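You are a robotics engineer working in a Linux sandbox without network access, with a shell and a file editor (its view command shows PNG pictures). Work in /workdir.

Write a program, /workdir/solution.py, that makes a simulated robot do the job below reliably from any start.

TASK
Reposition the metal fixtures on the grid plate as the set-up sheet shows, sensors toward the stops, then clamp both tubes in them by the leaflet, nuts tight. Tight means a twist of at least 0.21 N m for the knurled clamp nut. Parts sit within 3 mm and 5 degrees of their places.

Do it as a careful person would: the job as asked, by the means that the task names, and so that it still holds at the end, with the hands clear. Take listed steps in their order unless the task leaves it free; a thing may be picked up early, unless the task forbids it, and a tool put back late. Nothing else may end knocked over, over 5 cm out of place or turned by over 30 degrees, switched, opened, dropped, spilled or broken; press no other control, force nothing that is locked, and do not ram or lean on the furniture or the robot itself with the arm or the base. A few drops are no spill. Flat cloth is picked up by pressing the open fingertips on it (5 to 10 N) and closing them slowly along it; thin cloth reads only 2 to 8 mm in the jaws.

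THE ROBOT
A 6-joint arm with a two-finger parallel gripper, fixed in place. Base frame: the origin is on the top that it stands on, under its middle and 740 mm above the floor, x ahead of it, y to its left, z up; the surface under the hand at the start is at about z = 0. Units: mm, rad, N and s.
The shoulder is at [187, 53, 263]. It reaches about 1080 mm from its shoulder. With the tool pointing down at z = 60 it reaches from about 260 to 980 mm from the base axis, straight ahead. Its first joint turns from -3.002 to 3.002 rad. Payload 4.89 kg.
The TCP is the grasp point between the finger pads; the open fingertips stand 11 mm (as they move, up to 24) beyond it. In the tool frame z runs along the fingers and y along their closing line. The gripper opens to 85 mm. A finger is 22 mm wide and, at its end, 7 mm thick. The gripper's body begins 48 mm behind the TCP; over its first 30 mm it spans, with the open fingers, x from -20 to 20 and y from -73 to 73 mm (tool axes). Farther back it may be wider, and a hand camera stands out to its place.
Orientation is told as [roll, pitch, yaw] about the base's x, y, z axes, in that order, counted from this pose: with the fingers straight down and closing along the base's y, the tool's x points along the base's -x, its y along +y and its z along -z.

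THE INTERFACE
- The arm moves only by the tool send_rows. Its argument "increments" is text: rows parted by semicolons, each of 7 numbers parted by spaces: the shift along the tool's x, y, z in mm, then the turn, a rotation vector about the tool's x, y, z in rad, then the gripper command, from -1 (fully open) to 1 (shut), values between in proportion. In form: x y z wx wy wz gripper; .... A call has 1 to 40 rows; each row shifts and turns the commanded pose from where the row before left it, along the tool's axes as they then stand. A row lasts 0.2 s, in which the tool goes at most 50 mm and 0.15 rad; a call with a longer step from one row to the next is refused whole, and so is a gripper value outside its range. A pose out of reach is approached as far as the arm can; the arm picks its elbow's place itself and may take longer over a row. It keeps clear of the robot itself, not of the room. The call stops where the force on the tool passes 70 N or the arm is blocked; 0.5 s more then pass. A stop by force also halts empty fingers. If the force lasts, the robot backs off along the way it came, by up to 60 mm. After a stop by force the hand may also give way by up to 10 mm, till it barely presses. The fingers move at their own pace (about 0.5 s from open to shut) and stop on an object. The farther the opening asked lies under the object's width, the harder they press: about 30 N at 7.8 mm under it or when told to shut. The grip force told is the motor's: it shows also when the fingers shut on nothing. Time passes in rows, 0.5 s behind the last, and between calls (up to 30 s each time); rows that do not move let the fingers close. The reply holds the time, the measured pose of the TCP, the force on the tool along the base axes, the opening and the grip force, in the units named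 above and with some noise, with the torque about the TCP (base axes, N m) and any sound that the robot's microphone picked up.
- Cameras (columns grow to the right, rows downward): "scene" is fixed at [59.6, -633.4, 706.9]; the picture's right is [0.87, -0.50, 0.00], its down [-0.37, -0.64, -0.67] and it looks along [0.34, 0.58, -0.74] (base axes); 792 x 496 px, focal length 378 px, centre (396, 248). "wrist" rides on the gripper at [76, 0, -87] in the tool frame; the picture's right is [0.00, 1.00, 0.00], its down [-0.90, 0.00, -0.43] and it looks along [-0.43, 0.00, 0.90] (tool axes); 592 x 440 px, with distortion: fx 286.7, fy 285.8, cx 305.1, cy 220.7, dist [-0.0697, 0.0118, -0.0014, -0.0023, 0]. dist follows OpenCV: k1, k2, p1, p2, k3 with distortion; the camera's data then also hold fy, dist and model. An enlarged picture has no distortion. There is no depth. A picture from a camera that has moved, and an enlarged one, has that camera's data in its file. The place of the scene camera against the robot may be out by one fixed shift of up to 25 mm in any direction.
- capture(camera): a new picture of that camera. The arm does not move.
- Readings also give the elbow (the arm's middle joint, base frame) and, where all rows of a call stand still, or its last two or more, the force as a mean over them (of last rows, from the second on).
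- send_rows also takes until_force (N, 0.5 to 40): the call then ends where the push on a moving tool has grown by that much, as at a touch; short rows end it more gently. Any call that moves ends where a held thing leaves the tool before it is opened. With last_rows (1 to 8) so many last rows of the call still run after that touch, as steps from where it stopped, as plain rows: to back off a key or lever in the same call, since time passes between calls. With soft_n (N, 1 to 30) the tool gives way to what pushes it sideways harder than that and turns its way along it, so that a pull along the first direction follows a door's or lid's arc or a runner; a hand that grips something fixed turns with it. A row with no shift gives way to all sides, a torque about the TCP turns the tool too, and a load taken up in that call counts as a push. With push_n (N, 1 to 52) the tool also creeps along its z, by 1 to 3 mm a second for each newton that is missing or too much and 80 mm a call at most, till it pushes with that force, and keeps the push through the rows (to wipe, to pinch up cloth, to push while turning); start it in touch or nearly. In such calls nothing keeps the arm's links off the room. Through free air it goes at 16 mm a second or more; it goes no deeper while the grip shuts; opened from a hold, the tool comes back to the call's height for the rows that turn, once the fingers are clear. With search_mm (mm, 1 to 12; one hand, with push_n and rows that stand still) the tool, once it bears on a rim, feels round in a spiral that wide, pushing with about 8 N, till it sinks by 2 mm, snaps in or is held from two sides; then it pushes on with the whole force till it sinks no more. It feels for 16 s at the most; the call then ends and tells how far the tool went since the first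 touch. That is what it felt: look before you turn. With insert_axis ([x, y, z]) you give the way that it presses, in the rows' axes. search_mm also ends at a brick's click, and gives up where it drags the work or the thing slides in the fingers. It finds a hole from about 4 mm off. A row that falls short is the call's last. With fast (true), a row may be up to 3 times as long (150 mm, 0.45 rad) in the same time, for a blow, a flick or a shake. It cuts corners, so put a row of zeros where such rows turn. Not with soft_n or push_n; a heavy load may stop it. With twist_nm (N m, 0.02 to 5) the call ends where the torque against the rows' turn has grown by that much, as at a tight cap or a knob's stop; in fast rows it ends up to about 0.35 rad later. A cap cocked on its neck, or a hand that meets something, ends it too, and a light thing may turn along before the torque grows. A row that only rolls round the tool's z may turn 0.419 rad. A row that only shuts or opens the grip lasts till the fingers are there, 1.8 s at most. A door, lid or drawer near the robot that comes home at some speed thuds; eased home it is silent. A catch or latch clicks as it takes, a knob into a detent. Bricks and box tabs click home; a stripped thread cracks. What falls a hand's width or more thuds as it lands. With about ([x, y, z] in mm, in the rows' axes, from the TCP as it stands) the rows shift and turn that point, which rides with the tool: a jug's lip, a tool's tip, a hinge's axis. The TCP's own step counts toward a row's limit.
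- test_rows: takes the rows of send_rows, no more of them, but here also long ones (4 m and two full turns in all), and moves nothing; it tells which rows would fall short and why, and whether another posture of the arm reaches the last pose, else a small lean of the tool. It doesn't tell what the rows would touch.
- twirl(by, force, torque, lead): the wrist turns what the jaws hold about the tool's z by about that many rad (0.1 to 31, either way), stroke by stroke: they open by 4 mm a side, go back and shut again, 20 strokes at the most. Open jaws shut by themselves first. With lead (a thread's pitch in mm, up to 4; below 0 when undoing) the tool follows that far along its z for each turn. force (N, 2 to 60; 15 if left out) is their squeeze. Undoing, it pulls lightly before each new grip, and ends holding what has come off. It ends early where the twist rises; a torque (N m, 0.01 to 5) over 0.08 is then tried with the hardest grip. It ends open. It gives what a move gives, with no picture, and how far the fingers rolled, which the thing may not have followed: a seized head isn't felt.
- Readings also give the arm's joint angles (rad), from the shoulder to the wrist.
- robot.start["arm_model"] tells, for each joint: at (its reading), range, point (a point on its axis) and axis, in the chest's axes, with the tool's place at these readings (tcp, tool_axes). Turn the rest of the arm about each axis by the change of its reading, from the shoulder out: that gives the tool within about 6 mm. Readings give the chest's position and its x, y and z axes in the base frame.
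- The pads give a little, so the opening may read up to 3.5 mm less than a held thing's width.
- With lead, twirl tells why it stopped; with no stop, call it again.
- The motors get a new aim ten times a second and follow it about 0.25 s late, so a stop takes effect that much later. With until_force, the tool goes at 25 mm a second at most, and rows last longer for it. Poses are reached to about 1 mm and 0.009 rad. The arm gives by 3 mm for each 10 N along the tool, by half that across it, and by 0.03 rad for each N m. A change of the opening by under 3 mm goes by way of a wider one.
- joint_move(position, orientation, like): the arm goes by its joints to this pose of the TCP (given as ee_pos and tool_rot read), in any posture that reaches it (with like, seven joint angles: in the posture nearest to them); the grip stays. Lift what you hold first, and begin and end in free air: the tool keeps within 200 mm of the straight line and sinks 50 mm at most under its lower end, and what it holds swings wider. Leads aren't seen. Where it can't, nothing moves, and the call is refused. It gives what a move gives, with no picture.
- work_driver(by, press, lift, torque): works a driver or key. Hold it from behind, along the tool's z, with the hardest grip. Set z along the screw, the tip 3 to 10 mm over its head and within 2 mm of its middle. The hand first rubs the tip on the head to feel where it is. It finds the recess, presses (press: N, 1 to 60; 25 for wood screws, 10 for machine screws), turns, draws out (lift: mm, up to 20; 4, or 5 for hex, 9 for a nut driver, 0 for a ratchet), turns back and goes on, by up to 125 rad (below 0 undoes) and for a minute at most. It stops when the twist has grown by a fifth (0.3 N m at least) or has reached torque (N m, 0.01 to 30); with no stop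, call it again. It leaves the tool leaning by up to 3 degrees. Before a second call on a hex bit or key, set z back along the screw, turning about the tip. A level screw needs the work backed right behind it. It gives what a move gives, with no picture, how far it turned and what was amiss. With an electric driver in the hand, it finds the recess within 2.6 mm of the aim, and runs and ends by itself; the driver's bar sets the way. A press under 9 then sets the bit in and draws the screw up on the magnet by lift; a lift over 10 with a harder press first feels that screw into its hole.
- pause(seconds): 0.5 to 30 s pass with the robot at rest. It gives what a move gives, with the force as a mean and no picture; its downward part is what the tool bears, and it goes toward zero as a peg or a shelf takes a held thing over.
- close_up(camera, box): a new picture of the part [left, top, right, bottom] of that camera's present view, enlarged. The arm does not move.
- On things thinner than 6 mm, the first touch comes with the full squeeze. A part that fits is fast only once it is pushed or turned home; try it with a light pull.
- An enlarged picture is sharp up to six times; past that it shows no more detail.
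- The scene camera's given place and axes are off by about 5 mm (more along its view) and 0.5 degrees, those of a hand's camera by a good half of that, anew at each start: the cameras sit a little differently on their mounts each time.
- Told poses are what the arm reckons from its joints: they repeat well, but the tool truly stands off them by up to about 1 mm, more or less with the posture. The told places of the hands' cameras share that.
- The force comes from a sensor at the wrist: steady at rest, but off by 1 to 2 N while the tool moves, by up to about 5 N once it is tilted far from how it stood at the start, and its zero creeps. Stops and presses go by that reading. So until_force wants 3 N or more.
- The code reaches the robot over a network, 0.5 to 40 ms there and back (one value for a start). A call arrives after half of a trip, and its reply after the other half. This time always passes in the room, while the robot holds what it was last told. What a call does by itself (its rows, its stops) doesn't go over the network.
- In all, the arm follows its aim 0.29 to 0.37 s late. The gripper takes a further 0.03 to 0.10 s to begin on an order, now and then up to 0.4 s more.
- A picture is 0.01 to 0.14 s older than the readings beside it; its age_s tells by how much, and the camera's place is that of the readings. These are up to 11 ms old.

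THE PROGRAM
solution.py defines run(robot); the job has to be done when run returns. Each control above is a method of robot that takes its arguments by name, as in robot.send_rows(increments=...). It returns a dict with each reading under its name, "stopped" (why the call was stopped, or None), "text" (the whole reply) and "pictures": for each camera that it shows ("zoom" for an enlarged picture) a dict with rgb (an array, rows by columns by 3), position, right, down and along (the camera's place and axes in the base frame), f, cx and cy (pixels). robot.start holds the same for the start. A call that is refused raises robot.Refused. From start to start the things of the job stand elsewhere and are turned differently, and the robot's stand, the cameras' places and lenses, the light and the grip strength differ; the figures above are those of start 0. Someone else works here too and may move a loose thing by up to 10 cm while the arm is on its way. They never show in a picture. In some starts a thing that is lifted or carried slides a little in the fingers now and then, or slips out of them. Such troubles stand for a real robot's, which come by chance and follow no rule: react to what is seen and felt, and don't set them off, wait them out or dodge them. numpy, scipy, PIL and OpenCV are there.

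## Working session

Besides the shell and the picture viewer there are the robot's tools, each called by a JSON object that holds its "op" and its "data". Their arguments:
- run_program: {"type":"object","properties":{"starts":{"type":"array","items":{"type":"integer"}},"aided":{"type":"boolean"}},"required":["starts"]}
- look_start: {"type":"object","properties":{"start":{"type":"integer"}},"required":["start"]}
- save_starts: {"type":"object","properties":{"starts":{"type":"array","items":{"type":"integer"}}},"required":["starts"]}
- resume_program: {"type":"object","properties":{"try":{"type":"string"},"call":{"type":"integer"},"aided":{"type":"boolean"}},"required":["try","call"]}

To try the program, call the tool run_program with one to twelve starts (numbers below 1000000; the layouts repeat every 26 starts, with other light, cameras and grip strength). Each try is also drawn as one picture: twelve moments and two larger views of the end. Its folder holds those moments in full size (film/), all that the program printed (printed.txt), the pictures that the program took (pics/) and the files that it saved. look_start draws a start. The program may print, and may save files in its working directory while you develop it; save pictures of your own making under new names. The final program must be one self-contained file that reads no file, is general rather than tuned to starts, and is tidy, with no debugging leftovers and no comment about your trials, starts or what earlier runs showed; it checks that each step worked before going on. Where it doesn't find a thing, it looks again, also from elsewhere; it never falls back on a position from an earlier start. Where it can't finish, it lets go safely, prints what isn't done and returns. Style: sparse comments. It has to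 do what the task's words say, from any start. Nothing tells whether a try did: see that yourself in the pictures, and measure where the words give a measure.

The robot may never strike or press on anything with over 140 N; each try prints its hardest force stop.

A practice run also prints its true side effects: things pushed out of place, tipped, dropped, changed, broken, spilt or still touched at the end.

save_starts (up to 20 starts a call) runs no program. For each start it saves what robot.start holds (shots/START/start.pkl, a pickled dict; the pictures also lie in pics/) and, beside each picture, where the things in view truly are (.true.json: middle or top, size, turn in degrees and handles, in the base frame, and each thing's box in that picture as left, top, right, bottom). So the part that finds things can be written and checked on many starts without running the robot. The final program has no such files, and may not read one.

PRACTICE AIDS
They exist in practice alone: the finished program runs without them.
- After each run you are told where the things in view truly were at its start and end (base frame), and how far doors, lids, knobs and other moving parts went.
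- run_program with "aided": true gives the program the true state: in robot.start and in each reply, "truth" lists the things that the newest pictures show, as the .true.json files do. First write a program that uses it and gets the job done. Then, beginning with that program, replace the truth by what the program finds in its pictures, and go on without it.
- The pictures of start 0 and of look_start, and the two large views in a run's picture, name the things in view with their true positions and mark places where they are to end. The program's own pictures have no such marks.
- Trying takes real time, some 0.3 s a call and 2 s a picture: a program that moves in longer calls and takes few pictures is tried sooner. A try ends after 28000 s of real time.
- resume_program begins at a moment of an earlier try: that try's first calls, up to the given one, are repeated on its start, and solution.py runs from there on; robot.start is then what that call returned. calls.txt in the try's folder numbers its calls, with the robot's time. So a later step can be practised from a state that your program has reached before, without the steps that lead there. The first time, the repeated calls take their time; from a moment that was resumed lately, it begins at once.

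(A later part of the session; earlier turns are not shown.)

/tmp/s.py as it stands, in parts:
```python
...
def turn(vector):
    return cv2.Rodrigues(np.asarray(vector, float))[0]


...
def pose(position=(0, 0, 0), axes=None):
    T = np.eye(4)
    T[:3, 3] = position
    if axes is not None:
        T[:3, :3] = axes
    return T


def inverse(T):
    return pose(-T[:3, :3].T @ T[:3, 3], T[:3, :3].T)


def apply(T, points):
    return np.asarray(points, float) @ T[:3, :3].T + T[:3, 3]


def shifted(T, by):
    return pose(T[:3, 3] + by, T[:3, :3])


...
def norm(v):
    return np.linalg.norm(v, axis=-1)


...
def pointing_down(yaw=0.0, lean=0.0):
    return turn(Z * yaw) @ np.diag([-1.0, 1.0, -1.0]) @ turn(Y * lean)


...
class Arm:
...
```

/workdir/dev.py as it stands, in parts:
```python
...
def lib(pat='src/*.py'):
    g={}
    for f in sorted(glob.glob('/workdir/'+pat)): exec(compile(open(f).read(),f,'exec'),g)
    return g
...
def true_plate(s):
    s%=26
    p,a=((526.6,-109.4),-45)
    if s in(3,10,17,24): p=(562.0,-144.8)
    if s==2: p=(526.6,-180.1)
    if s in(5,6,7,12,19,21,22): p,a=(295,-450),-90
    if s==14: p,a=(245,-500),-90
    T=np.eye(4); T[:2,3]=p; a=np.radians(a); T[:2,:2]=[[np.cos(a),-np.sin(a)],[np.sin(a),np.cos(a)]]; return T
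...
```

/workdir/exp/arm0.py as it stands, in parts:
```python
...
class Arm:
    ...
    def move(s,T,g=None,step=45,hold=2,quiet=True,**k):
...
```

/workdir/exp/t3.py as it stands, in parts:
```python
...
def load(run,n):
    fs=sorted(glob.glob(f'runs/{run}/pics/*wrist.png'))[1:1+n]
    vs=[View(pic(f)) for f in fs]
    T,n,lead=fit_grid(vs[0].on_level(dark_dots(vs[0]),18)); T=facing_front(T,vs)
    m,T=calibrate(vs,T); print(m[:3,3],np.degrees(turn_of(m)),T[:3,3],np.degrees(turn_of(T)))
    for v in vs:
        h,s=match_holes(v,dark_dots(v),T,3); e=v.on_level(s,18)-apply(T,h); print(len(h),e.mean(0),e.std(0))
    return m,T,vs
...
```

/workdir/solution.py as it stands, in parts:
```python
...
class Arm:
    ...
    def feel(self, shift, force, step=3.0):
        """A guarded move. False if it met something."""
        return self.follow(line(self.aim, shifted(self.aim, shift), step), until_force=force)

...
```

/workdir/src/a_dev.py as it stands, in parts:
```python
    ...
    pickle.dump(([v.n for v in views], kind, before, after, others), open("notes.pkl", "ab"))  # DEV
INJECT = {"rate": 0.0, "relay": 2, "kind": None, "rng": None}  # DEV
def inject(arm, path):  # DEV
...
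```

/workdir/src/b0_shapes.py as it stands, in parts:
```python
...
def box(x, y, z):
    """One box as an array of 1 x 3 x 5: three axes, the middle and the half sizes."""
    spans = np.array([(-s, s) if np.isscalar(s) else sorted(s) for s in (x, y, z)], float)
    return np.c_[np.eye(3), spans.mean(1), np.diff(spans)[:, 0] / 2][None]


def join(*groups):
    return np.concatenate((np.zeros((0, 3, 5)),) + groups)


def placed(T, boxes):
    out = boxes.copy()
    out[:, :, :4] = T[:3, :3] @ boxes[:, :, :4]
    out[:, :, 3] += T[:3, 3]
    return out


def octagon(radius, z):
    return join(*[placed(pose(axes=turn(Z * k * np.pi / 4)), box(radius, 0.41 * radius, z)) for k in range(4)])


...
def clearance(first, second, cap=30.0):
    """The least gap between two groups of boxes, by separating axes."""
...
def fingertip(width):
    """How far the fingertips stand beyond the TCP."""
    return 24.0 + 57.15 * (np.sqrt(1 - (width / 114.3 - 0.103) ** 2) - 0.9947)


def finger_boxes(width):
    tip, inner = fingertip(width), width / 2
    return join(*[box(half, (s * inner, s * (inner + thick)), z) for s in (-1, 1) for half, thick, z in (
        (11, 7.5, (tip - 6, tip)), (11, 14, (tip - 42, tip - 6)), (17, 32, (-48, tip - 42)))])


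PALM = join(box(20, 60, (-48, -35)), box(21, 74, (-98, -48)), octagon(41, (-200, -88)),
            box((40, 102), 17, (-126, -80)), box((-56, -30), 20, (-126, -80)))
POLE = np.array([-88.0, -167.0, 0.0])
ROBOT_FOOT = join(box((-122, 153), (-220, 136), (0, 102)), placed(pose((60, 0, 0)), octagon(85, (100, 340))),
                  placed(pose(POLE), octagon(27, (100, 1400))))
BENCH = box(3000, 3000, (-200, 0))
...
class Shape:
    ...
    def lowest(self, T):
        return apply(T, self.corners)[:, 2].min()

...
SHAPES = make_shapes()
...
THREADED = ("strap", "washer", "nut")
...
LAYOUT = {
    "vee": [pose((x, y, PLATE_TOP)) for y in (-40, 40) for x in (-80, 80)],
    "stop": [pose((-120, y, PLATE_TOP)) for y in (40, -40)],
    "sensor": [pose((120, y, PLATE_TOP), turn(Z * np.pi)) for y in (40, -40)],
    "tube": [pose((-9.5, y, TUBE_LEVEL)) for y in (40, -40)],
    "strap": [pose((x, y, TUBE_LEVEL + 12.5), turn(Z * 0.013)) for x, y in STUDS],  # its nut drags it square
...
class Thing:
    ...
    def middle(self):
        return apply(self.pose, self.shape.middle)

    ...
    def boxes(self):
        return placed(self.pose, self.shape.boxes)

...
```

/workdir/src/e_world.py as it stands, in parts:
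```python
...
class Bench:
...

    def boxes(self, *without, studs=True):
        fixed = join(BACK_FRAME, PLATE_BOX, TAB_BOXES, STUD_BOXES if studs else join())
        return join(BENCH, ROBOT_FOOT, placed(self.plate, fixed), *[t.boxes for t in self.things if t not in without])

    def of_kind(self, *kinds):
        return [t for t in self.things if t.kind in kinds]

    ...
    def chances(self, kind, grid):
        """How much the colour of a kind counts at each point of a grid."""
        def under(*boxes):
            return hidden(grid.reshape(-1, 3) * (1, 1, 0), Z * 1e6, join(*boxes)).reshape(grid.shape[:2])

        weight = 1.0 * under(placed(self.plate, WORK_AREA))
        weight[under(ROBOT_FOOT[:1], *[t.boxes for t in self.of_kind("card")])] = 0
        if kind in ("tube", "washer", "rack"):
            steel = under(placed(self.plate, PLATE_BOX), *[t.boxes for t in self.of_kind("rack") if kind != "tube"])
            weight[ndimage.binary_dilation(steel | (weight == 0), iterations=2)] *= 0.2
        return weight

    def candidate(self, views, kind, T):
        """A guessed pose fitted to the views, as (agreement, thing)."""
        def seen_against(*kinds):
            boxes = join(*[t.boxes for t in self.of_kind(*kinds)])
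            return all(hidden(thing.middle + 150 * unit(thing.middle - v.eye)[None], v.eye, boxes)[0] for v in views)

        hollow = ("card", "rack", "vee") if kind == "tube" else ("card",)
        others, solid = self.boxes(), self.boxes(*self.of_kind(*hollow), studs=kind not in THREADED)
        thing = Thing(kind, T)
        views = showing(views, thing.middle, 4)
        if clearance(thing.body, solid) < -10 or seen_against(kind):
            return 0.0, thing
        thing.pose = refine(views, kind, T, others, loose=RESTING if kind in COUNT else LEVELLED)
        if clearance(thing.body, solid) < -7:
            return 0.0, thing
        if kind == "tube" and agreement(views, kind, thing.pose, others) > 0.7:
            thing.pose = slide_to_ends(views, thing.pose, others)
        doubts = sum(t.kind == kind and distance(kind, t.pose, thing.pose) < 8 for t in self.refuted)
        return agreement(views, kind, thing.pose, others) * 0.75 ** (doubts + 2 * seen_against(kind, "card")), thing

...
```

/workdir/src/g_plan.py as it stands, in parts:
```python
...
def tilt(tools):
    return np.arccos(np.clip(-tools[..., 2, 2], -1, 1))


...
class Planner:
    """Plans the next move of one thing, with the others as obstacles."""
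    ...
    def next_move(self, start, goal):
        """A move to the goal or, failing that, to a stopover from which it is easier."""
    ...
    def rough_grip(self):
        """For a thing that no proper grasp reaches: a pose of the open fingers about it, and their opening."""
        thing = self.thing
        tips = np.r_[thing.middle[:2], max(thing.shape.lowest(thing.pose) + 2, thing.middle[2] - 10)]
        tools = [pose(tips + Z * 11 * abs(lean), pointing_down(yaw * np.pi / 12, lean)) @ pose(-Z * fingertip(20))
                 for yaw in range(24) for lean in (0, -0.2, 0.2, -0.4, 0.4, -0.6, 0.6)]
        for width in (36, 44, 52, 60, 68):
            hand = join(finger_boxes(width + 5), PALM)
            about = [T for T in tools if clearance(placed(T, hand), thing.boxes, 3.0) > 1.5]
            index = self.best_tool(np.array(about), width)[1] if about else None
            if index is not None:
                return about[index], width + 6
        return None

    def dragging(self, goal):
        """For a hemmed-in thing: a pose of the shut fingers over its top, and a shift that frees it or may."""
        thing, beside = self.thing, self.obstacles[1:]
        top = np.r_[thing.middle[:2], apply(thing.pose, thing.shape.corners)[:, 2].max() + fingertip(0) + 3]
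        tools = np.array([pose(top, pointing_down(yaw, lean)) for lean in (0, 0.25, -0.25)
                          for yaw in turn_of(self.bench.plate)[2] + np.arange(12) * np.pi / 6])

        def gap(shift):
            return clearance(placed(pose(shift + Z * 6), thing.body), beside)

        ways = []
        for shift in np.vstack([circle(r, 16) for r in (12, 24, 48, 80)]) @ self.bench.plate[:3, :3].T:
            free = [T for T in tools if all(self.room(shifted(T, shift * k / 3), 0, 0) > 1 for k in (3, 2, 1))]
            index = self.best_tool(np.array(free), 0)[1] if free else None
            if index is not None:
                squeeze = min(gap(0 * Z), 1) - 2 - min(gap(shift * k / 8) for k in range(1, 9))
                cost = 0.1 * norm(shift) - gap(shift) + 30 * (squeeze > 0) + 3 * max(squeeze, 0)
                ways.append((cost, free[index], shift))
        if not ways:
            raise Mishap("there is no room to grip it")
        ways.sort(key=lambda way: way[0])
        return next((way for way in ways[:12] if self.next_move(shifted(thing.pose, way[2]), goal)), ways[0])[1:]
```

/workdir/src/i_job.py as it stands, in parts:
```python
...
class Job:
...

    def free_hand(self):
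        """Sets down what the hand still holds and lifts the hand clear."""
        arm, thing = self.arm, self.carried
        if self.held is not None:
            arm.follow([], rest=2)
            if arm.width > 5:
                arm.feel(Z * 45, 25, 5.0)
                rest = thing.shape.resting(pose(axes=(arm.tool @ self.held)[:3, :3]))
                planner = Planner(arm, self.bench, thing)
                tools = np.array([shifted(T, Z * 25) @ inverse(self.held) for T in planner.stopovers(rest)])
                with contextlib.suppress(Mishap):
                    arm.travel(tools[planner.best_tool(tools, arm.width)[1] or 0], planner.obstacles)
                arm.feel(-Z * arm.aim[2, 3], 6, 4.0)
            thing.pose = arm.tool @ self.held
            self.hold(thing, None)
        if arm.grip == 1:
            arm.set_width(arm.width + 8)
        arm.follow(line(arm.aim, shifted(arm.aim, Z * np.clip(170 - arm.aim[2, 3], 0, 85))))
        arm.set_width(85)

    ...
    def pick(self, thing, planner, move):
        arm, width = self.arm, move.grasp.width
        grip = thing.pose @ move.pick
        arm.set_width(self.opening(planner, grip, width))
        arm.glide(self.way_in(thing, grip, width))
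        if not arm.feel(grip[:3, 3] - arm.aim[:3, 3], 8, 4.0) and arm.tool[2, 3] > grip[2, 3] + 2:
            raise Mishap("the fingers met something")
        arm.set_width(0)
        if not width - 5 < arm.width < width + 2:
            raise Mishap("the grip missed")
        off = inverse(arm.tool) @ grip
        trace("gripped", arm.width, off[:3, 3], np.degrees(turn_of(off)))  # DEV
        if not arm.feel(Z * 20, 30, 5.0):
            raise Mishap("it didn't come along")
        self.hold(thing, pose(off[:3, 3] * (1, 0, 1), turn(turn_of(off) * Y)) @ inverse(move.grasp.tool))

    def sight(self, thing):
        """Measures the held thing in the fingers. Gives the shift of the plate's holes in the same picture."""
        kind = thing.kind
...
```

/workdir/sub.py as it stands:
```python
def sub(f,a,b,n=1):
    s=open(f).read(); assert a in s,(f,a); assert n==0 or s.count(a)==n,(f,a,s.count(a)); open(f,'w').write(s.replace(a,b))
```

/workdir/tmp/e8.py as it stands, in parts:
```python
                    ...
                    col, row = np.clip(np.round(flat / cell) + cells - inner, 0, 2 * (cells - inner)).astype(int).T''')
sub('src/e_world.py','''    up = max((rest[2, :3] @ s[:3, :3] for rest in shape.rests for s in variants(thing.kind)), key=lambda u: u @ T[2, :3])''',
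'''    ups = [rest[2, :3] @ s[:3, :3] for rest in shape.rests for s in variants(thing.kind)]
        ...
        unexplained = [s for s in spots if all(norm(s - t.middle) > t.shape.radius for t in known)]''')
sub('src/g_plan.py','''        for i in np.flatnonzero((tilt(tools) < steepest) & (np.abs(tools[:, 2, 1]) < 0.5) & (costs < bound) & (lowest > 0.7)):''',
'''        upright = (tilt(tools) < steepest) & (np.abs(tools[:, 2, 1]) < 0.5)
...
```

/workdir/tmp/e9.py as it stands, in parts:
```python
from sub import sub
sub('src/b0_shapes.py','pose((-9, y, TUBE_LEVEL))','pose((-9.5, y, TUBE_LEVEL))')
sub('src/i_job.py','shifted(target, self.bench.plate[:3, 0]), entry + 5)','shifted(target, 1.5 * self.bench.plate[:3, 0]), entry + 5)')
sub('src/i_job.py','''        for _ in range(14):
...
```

```bash
cd /workdir && python3 - <<'E'
from sub import sub
sub('src/b0_shapes.py','''ROBOT_FOOT = join(box((-122, 153), (-220, 136), (0, 102)), placed(pose((60, 0, 0)), octagon(85, (100, 340))),
''','''# The robot's mount overhangs the bench: parts can get under it, but the hand is kept out.
MOUNT, MOUNT_BLOCK = (box((-122, 153), (-220, 136), (bottom, 102)) for bottom in (66, 0))
ROBOT_FOOT = join(MOUNT_BLOCK, placed(pose((60, 0, 0)), octagon(85, (100, 340))),
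''')
sub('src/e_world.py','''    def boxes(self, *without, studs=True):''','''    def boxes(self, *without, studs=True, foot=ROBOT_FOOT):''')
sub('src/e_world.py','return join(BENCH, ROBOT_FOOT, placed','return join(BENCH, foot, placed')
sub('src/e_world.py','under(ROBOT_FOOT[:1], ','under(MOUNT_BLOCK, ')
sub('src/e_world.py','''        others, solid = self.boxes(), self.boxes(*self.of_kind(*hollow), studs=kind not in THREADED)
''','''        others = self.boxes(foot=MOUNT)
        solid = self.boxes(*self.of_kind(*hollow), studs=kind not in THREADED, foot=MOUNT)
''')
sub('src/g_plan.py','''        tips = np.r_[thing.middle[:2], max(thing.shape.lowest(thing.pose) + 2, thing.middle[2] - 10)]
        tools = [pose(tips + Z * 11 * abs(lean), pointing_down(yaw * np.pi / 12, lean)) @ pose(-Z * fingertip(20))
                 for yaw in range(24) for lean in (0, -0.2, 0.2, -0.4, 0.4, -0.6, 0.6)]
        for width in (36, 44, 52, 60, 68):
            hand = join(finger_boxes(width + 5), PALM)
''','''        level = max(thing.shape.lowest(thing.pose) + 2, thing.middle[2] - 10)
        spots = sorted([thing.middle, *thing.boxes[:, :, 3]], key=lambda spot: norm(spot - thing.middle))
        for (x, y, _), width in itertools.product(spots, (36, 44, 52, 60, 68)):
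            tools = [pose((x, y, level + 11 * abs(lean)), pointing_down(yaw, lean)) @ pose(-Z * fingertip(20))
                     for yaw in np.arange(24) * np.pi / 12 for lean in (0, -0.2, 0.2, -0.4, 0.4, -0.6, 0.6)]
            hand = join(finger_boxes(width + 5), PALM)
''')
E
cat > exp/t32.py <<'E'
from dev import *
import time,sys,collections
from multiprocessing import Pool
g=lib(); globals().update(g)
class R: start=pickle.load(open('shots/12/start.pkl','rb'))
arm=Arm(R); plate=true_plate(142)
S=SHAPES['sensor']; goal=plate@LAYOUT['sensor'][1]
def case(a):
    x,y,yaw,r=a
    b=Bench(plate)
    for k in ('vee','stop'): b.things+=[Thing(k,plate@T) for T in LAYOUT[k]]
    rest=S.rests[r]; ref=rest[:3,2] if r else rest[:3,0]
    T=pose(axes=turn(Z*(np.radians(yaw)-np.arctan2(ref[1],ref[0]))))@rest
    T=shifted(T,(np.array([x,y,0])-apply(T,S.middle))*(1,1,0))
    t=Thing('sensor',T); b.things.append(t); p=Planner(arm,b,t)
    if clearance(t.boxes,MOUNT)<0: return a,'-'
    if p.next_move(T,goal): return a,'move'
    q=p.rough_grip()
    if q: return a,'rough',apply(inverse(T),apply(q[0],Z*20)).round(),(inverse(T)@q[0])[:3,1],q[1],round(float(tilt(q[0])),1)
    try: return a,'drag',p.dragging(goal)[1]
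    except Mishap: return a,'none'
print([r[2,:3] for r in S.rests],len(S.boxes))
back=[i for i,r in enumerate(S.rests) if r[2,0]>.9][0]
cases=[(86,-238,39,back),(88,-236,39,back),(84,-240,41,back)]+[(x,y,yaw,back) for x,y in((86,-238),(50,-250),(130,-232)) for yaw in (0,90,135,200)]
with Pool(4) as P:
    for r in P.map(case,cases): print(*r)
E
time ./py exp/t32.py
```

```text
[array([0., 0., 1.]), array([-0.9 ,  0.  ,  0.44]), array([0.98, 0.  , 0.19]), array([ 0.  ,  0.97, -0.23]), array([-0.  , -0.97, -0.23]), array([ 0.,  0., -1.])] 6
(86, -238, 39, 2) rough [ 0.  2. 30.] [-0.17  0.41  0.9 ] 74 0.6
(88, -236, 39, 2) rough [ 5. 21. -6.] [-0.17  0.41  0.9 ] 42 0.4
(84, -240, 41, 2) rough [ 0.  2. 30.] [-0.17  0.44  0.88] 74 0.6
(86, -238, 0, 2) none
(86, -238, 90, 2) move
(86, -238, 135, 2) rough [ 5. -2.  5.] [ 0.13  0.71 -0.69] 58 0.6
(86, -238, 200, 2) rough [  7. -22.  -6.] [ 0.18  0.17 -0.97] 42 0.6
(50, -250, 0, 2) none
(50, -250, 90, 2) move
(50, -250, 135, 2) move
(50, -250, 200, 2) rough [ 0. -2. 31.] [ 0.18  0.17 -0.97] 74 0.6
(130, -232, 0, 2) rough [ 7. 22. -5.] [-0.19  0.    0.98] 74 0.6
(130, -232, 90, 2) move
(130, -232, 135, 2) none
(130, -232, 200, 2) rough [ 5. -2.  5.] [ 0.14  0.64 -0.75] 66 0.6
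real	0m10.179s
user	0m17.970s
sys	0m0.128s
```

```bash
cd /workdir && python3 - <<'E'
from sub import sub
sub('src/i_job.py','''    def free_hand(self):
''','''    def draw_out(self):
        """Draws the held thing out from under the robot's mount, if it is there, so that it can be lifted."""
        arm = self.arm
        shifts = (way * far for far in range(0, 160, 10) for way in (-Y, X, Y))
        shift = next((s for s in shifts if clearance(placed(shifted(arm.aim, s), arm.load), MOUNT_BLOCK) > 15), 0 * Z)
        if shift.any():
            arm.feel(shift, 15, 4.0)

    def free_hand(self):
''')
sub('src/i_job.py','''            if arm.width > 5:
                arm.feel(Z * 45, 25, 5.0)
''','''            if arm.width > 5:
                self.draw_out()
                arm.feel(Z * 45, 25, 5.0)
''')
sub('src/i_job.py','''@ inverse(move.grasp.tool))

    def sight''','''@ inverse(move.grasp.tool))
        self.draw_out()

    def sight''')
sub('src/g_plan.py','for lean in (0, 0.25, -0.25)','for lean in (0, 0.25, -0.25, 0.55, -0.55)')
E
./py exp/t32.py | grep -E "none|drag"; grep -n "^INJECT" src/a_dev.py; sed -i 's/"relay": 2/"relay": 0/' src/a_dev.py; ./build
```

```text
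(86, -238, 0, 2) none
(50, -250, 0, 2) drag [  0. -48.   0.]
(130, -232, 135, 2) none
18:INJECT = {"rate": 0.0, "relay": 2, "kind": None, "rng": None}  # DEV
1953 solution.py
```

{"op": "resume_program", "data": {"try": "036_start142", "call": 204}}

```text
start 142: the program ran to its end; ended at 1753 s after 530 calls; force stops 0; side effects: none; picture: runs/037_start142/film.png
truly, at the start (base frame, mm): vee fixture middle [275.0, -270.0, 30.0], turned -180.0 degrees; vee fixture middle [275.0, -630.0, 30.0], turned -180.0 degrees; vee fixture middle [355.0, -270.0, 30.0], turned -180.0 degrees; vee fixture middle [355.0, -630.0, 30.0], turned -180.0 degrees; end stop middle [461.0, -291.0, 10.0], turned -1.0 degrees; end stop middle [395.0, -630.0, 43.0], turned -180.0 degrees; sensor post middle [148.0, -318.0, 38.0], turned 3.0 degrees; sensor post middle [67.0, -441.0, 38.0], turned -55.0 degrees; cut tube middle [315.0, -77.0, 31.0], turned 0.0 degrees; cut tube middle [340.0, -181.0, 12.0], turned -166.0 degrees; clamp strap middle [320.0, -753.0, 10.0], turned 69.0 degrees; thick washer middle [131.0, -575.0, 4.0], turned -75.0 degrees; clamp strap middle [379.0, -859.0, 10.0], turned -145.0 degrees; thick washer middle [97.0, -712.0, 4.0], turned 79.0 degrees; knurled clamp nut middle [212.0, -740.0, 10.0], turned -32.0 degrees; knurled clamp nut middle [34.0, -720.0, 10.0], turned 36.0 degrees
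truly, at the end (base frame, mm): vee fixture middle [255.0, -370.0, 29.0], turned -90.0 degrees; vee fixture middle [255.0, -530.0, 29.0], turned -90.0 degrees; vee fixture middle [335.0, -370.0, 29.0], turned -90.0 degrees; vee fixture middle [335.0, -530.0, 29.0], turned 90.0 degrees; end stop middle [335.0, -330.0, 43.0], turned 90.0 degrees; end stop middle [255.0, -330.0, 43.0], turned -90.0 degrees; sensor post middle [255.0, -565.0, 43.0], turned -90.0 degrees; sensor post middle [335.0, -565.0, 43.0], turned -90.0 degrees; cut tube middle [255.0, -440.0, 55.0], turned -90.0 degrees; cut tube middle [335.0, -441.0, 55.0], turned -90.0 degrees; clamp strap middle [295.0, -410.0, 70.0], turned 89.0 degrees; clamp strap middle [295.0, -490.0, 70.0], turned 90.0 degrees; thick washer middle [295.0, -490.0, 84.0], turned 109.0 degrees; knurled clamp nut middle [295.0, -410.0, 97.0], turned -175.0 degrees; knurled clamp nut middle [295.0, -490.0, 98.0], turned -52.0 degrees; leaflet middle [579.0, -676.0, 133.0], turned -91.0 degrees
sensor: it has to be laid down elsewhere for a proper grip
sensor: it slipped out
strap: it slipped out
strap: it is not seen where it should be
strap: it is not seen where it should be
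strap: it has shifted in the fingers
The nuts bear 0.42 and 0.54 N m.
```

```bash
cd /workdir && n=$(grep -n "measure sensor" runs/037_start142/log.txt | sed -n 2p | cut -d: -f1); sed -n "$n,$((n+14))p" runs/037_start142/log.txt | cut -c1-170; ./build final && cp solution.py tmp/final_v4.py; grep -cE "INJECT|DEV|DEBUG|[^.]trace\(" solution.py; awk 'length>120' solution.py | wc -l; python3 -m pyflakes solution.py 2>&1 | head -3; python3 -c "import solution"
```

```text
   72 measure sensor [27, 28] 1.04 [-0.53 -0.69  0.35] [ 0.46 -0.29  0.57]
   74 rows 10 {} [  77.5 -281.    97.9] [-0.29  0.27  0.66] [ 0.5 -0.7 -0.3] 85.2 None ['t: 529.8', 'mean force: [0.17, -0.88, -0.41]', 'wrist_torque: [0.12, 0.13, 0.02]'
   75 rows 2 {} [  77.5 -281.1   97.9] [-0.26  0.14  0.6 ] [ 0.2 -0.6 -0.2] 41.5 None ['t: 531.2', 'mean force: [0.36, -0.76, -0.4]', 'wrist_torque: [0.1, 0.09, 0.0]', 'f
   76 rows 17 {'until_force': 8} [  77.3 -281.4   32.5] [-0.49 -0.13  0.26] [-0.1 -0.6  0. ] 41.5 None ['t: 535.2', 'wrist_torque: [0.08, 0.07, -0.01]', 'finger_force: 0.
   76 rows 2 {} [  77.4 -281.5   32.8] [-0.39 -0.23  0.56] [ 0.2 -0.6  0.7] 14.3 None ['t: 536.4', 'mean force: [0.32, -0.64, 0.61]', 'wrist_torque: [0.11, 0.05, -0.01]',
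   76 MISHAP it has to be laid down elsewhere for a proper grip
   77 rows 3 {} [  77.4 -281.5   32.8] [-0.39 -0.23  0.56] [ 0.2 -0.7  0.7] 14.3 None ['t: 537.6', 'mean force: [0.24, -0.63, 0.83]', 'wrist_torque: [0.13, 0.06, 0.0]', '
   78 rows 10 {'until_force': 15} [  78.1 -321.9   32.9] [ 0.31 -0.63  0.66] [-0.6  0.5  2.1] 14.3 None ['t: 540.3', 'wrist_torque: [0.23, 0.11, 0.06]', 'finger_force: 37
   79 rows 9 {'until_force': 25} [  78. -322.   77.] [ 0.21 -0.73 -0.24] [ 0.3 -0.9 -2.2] 14.3 None ['t: 542.7', 'wrist_torque: [0.11, 0.13, -0.01]', 'finger_force: 38.4'
   81 rows 8 {} [  31.6 -498.3   57.6] [ 0.29 -0.87 -0.39] [ 0.2 -0.9 -2. ] 14.3 None ['t: 544.9', 'mean force: [0.27, -1.12, -2.05]', 'wrist_torque: [0.09, 0.12, -0.01]'
   82 rows 15 {'until_force': 6} [  31.3 -498.4   33.7] [-0.04 -0.88 33.7 ] [ 0.3 -0.9 -1.5] 14.3 stopped in row 8: the force on the tool changed by as much as was asked;
   83 rows 2 {} [  31.3 -498.5   33.8] [-0.04 -0.98  0.1 ] [ 0.4 -1.  -0.4] 22.3 None ['t: 548.3', 'mean force: [0.38, -0.79, -0.58]', 'wrist_torque: [0.15, 0.11, 0.0]', 
   83 rows 3 {} [  31.4 -498.2  118.3] [ 0.06 -0.68 -0.4 ] [ 0.5 -0.4 -1. ] 22.3 None ['t: 549.5', 'wrist_torque: [0.13, 0.12, 0.0]', 'finger_force: 0.0']
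   83 rows 2 {} [  31.4 -498.3  118.4] [ 0.06 -0.78 -0.3 ] [ 0.4 -0.7 -1. ] 84.9 None ['t: 551.0', 'mean force: [0.43, -0.76, -0.98]', 'wrist_torque: [0.15, 0.11, -0.01]'
   84 rows 8 {} [  47.3 -513.7  302.1] [ 0.97 -0.49 -0.09] [ 0.  -0.2 -0.5] 84.9 None ['t: 553.2', 'mean force: [0.36, -0.24, -0.27]', 'wrist_torque: [0.04, 0.01, 0.0]', 
1902 solution.py
0
0
python3.13: No module named pyflakes
```

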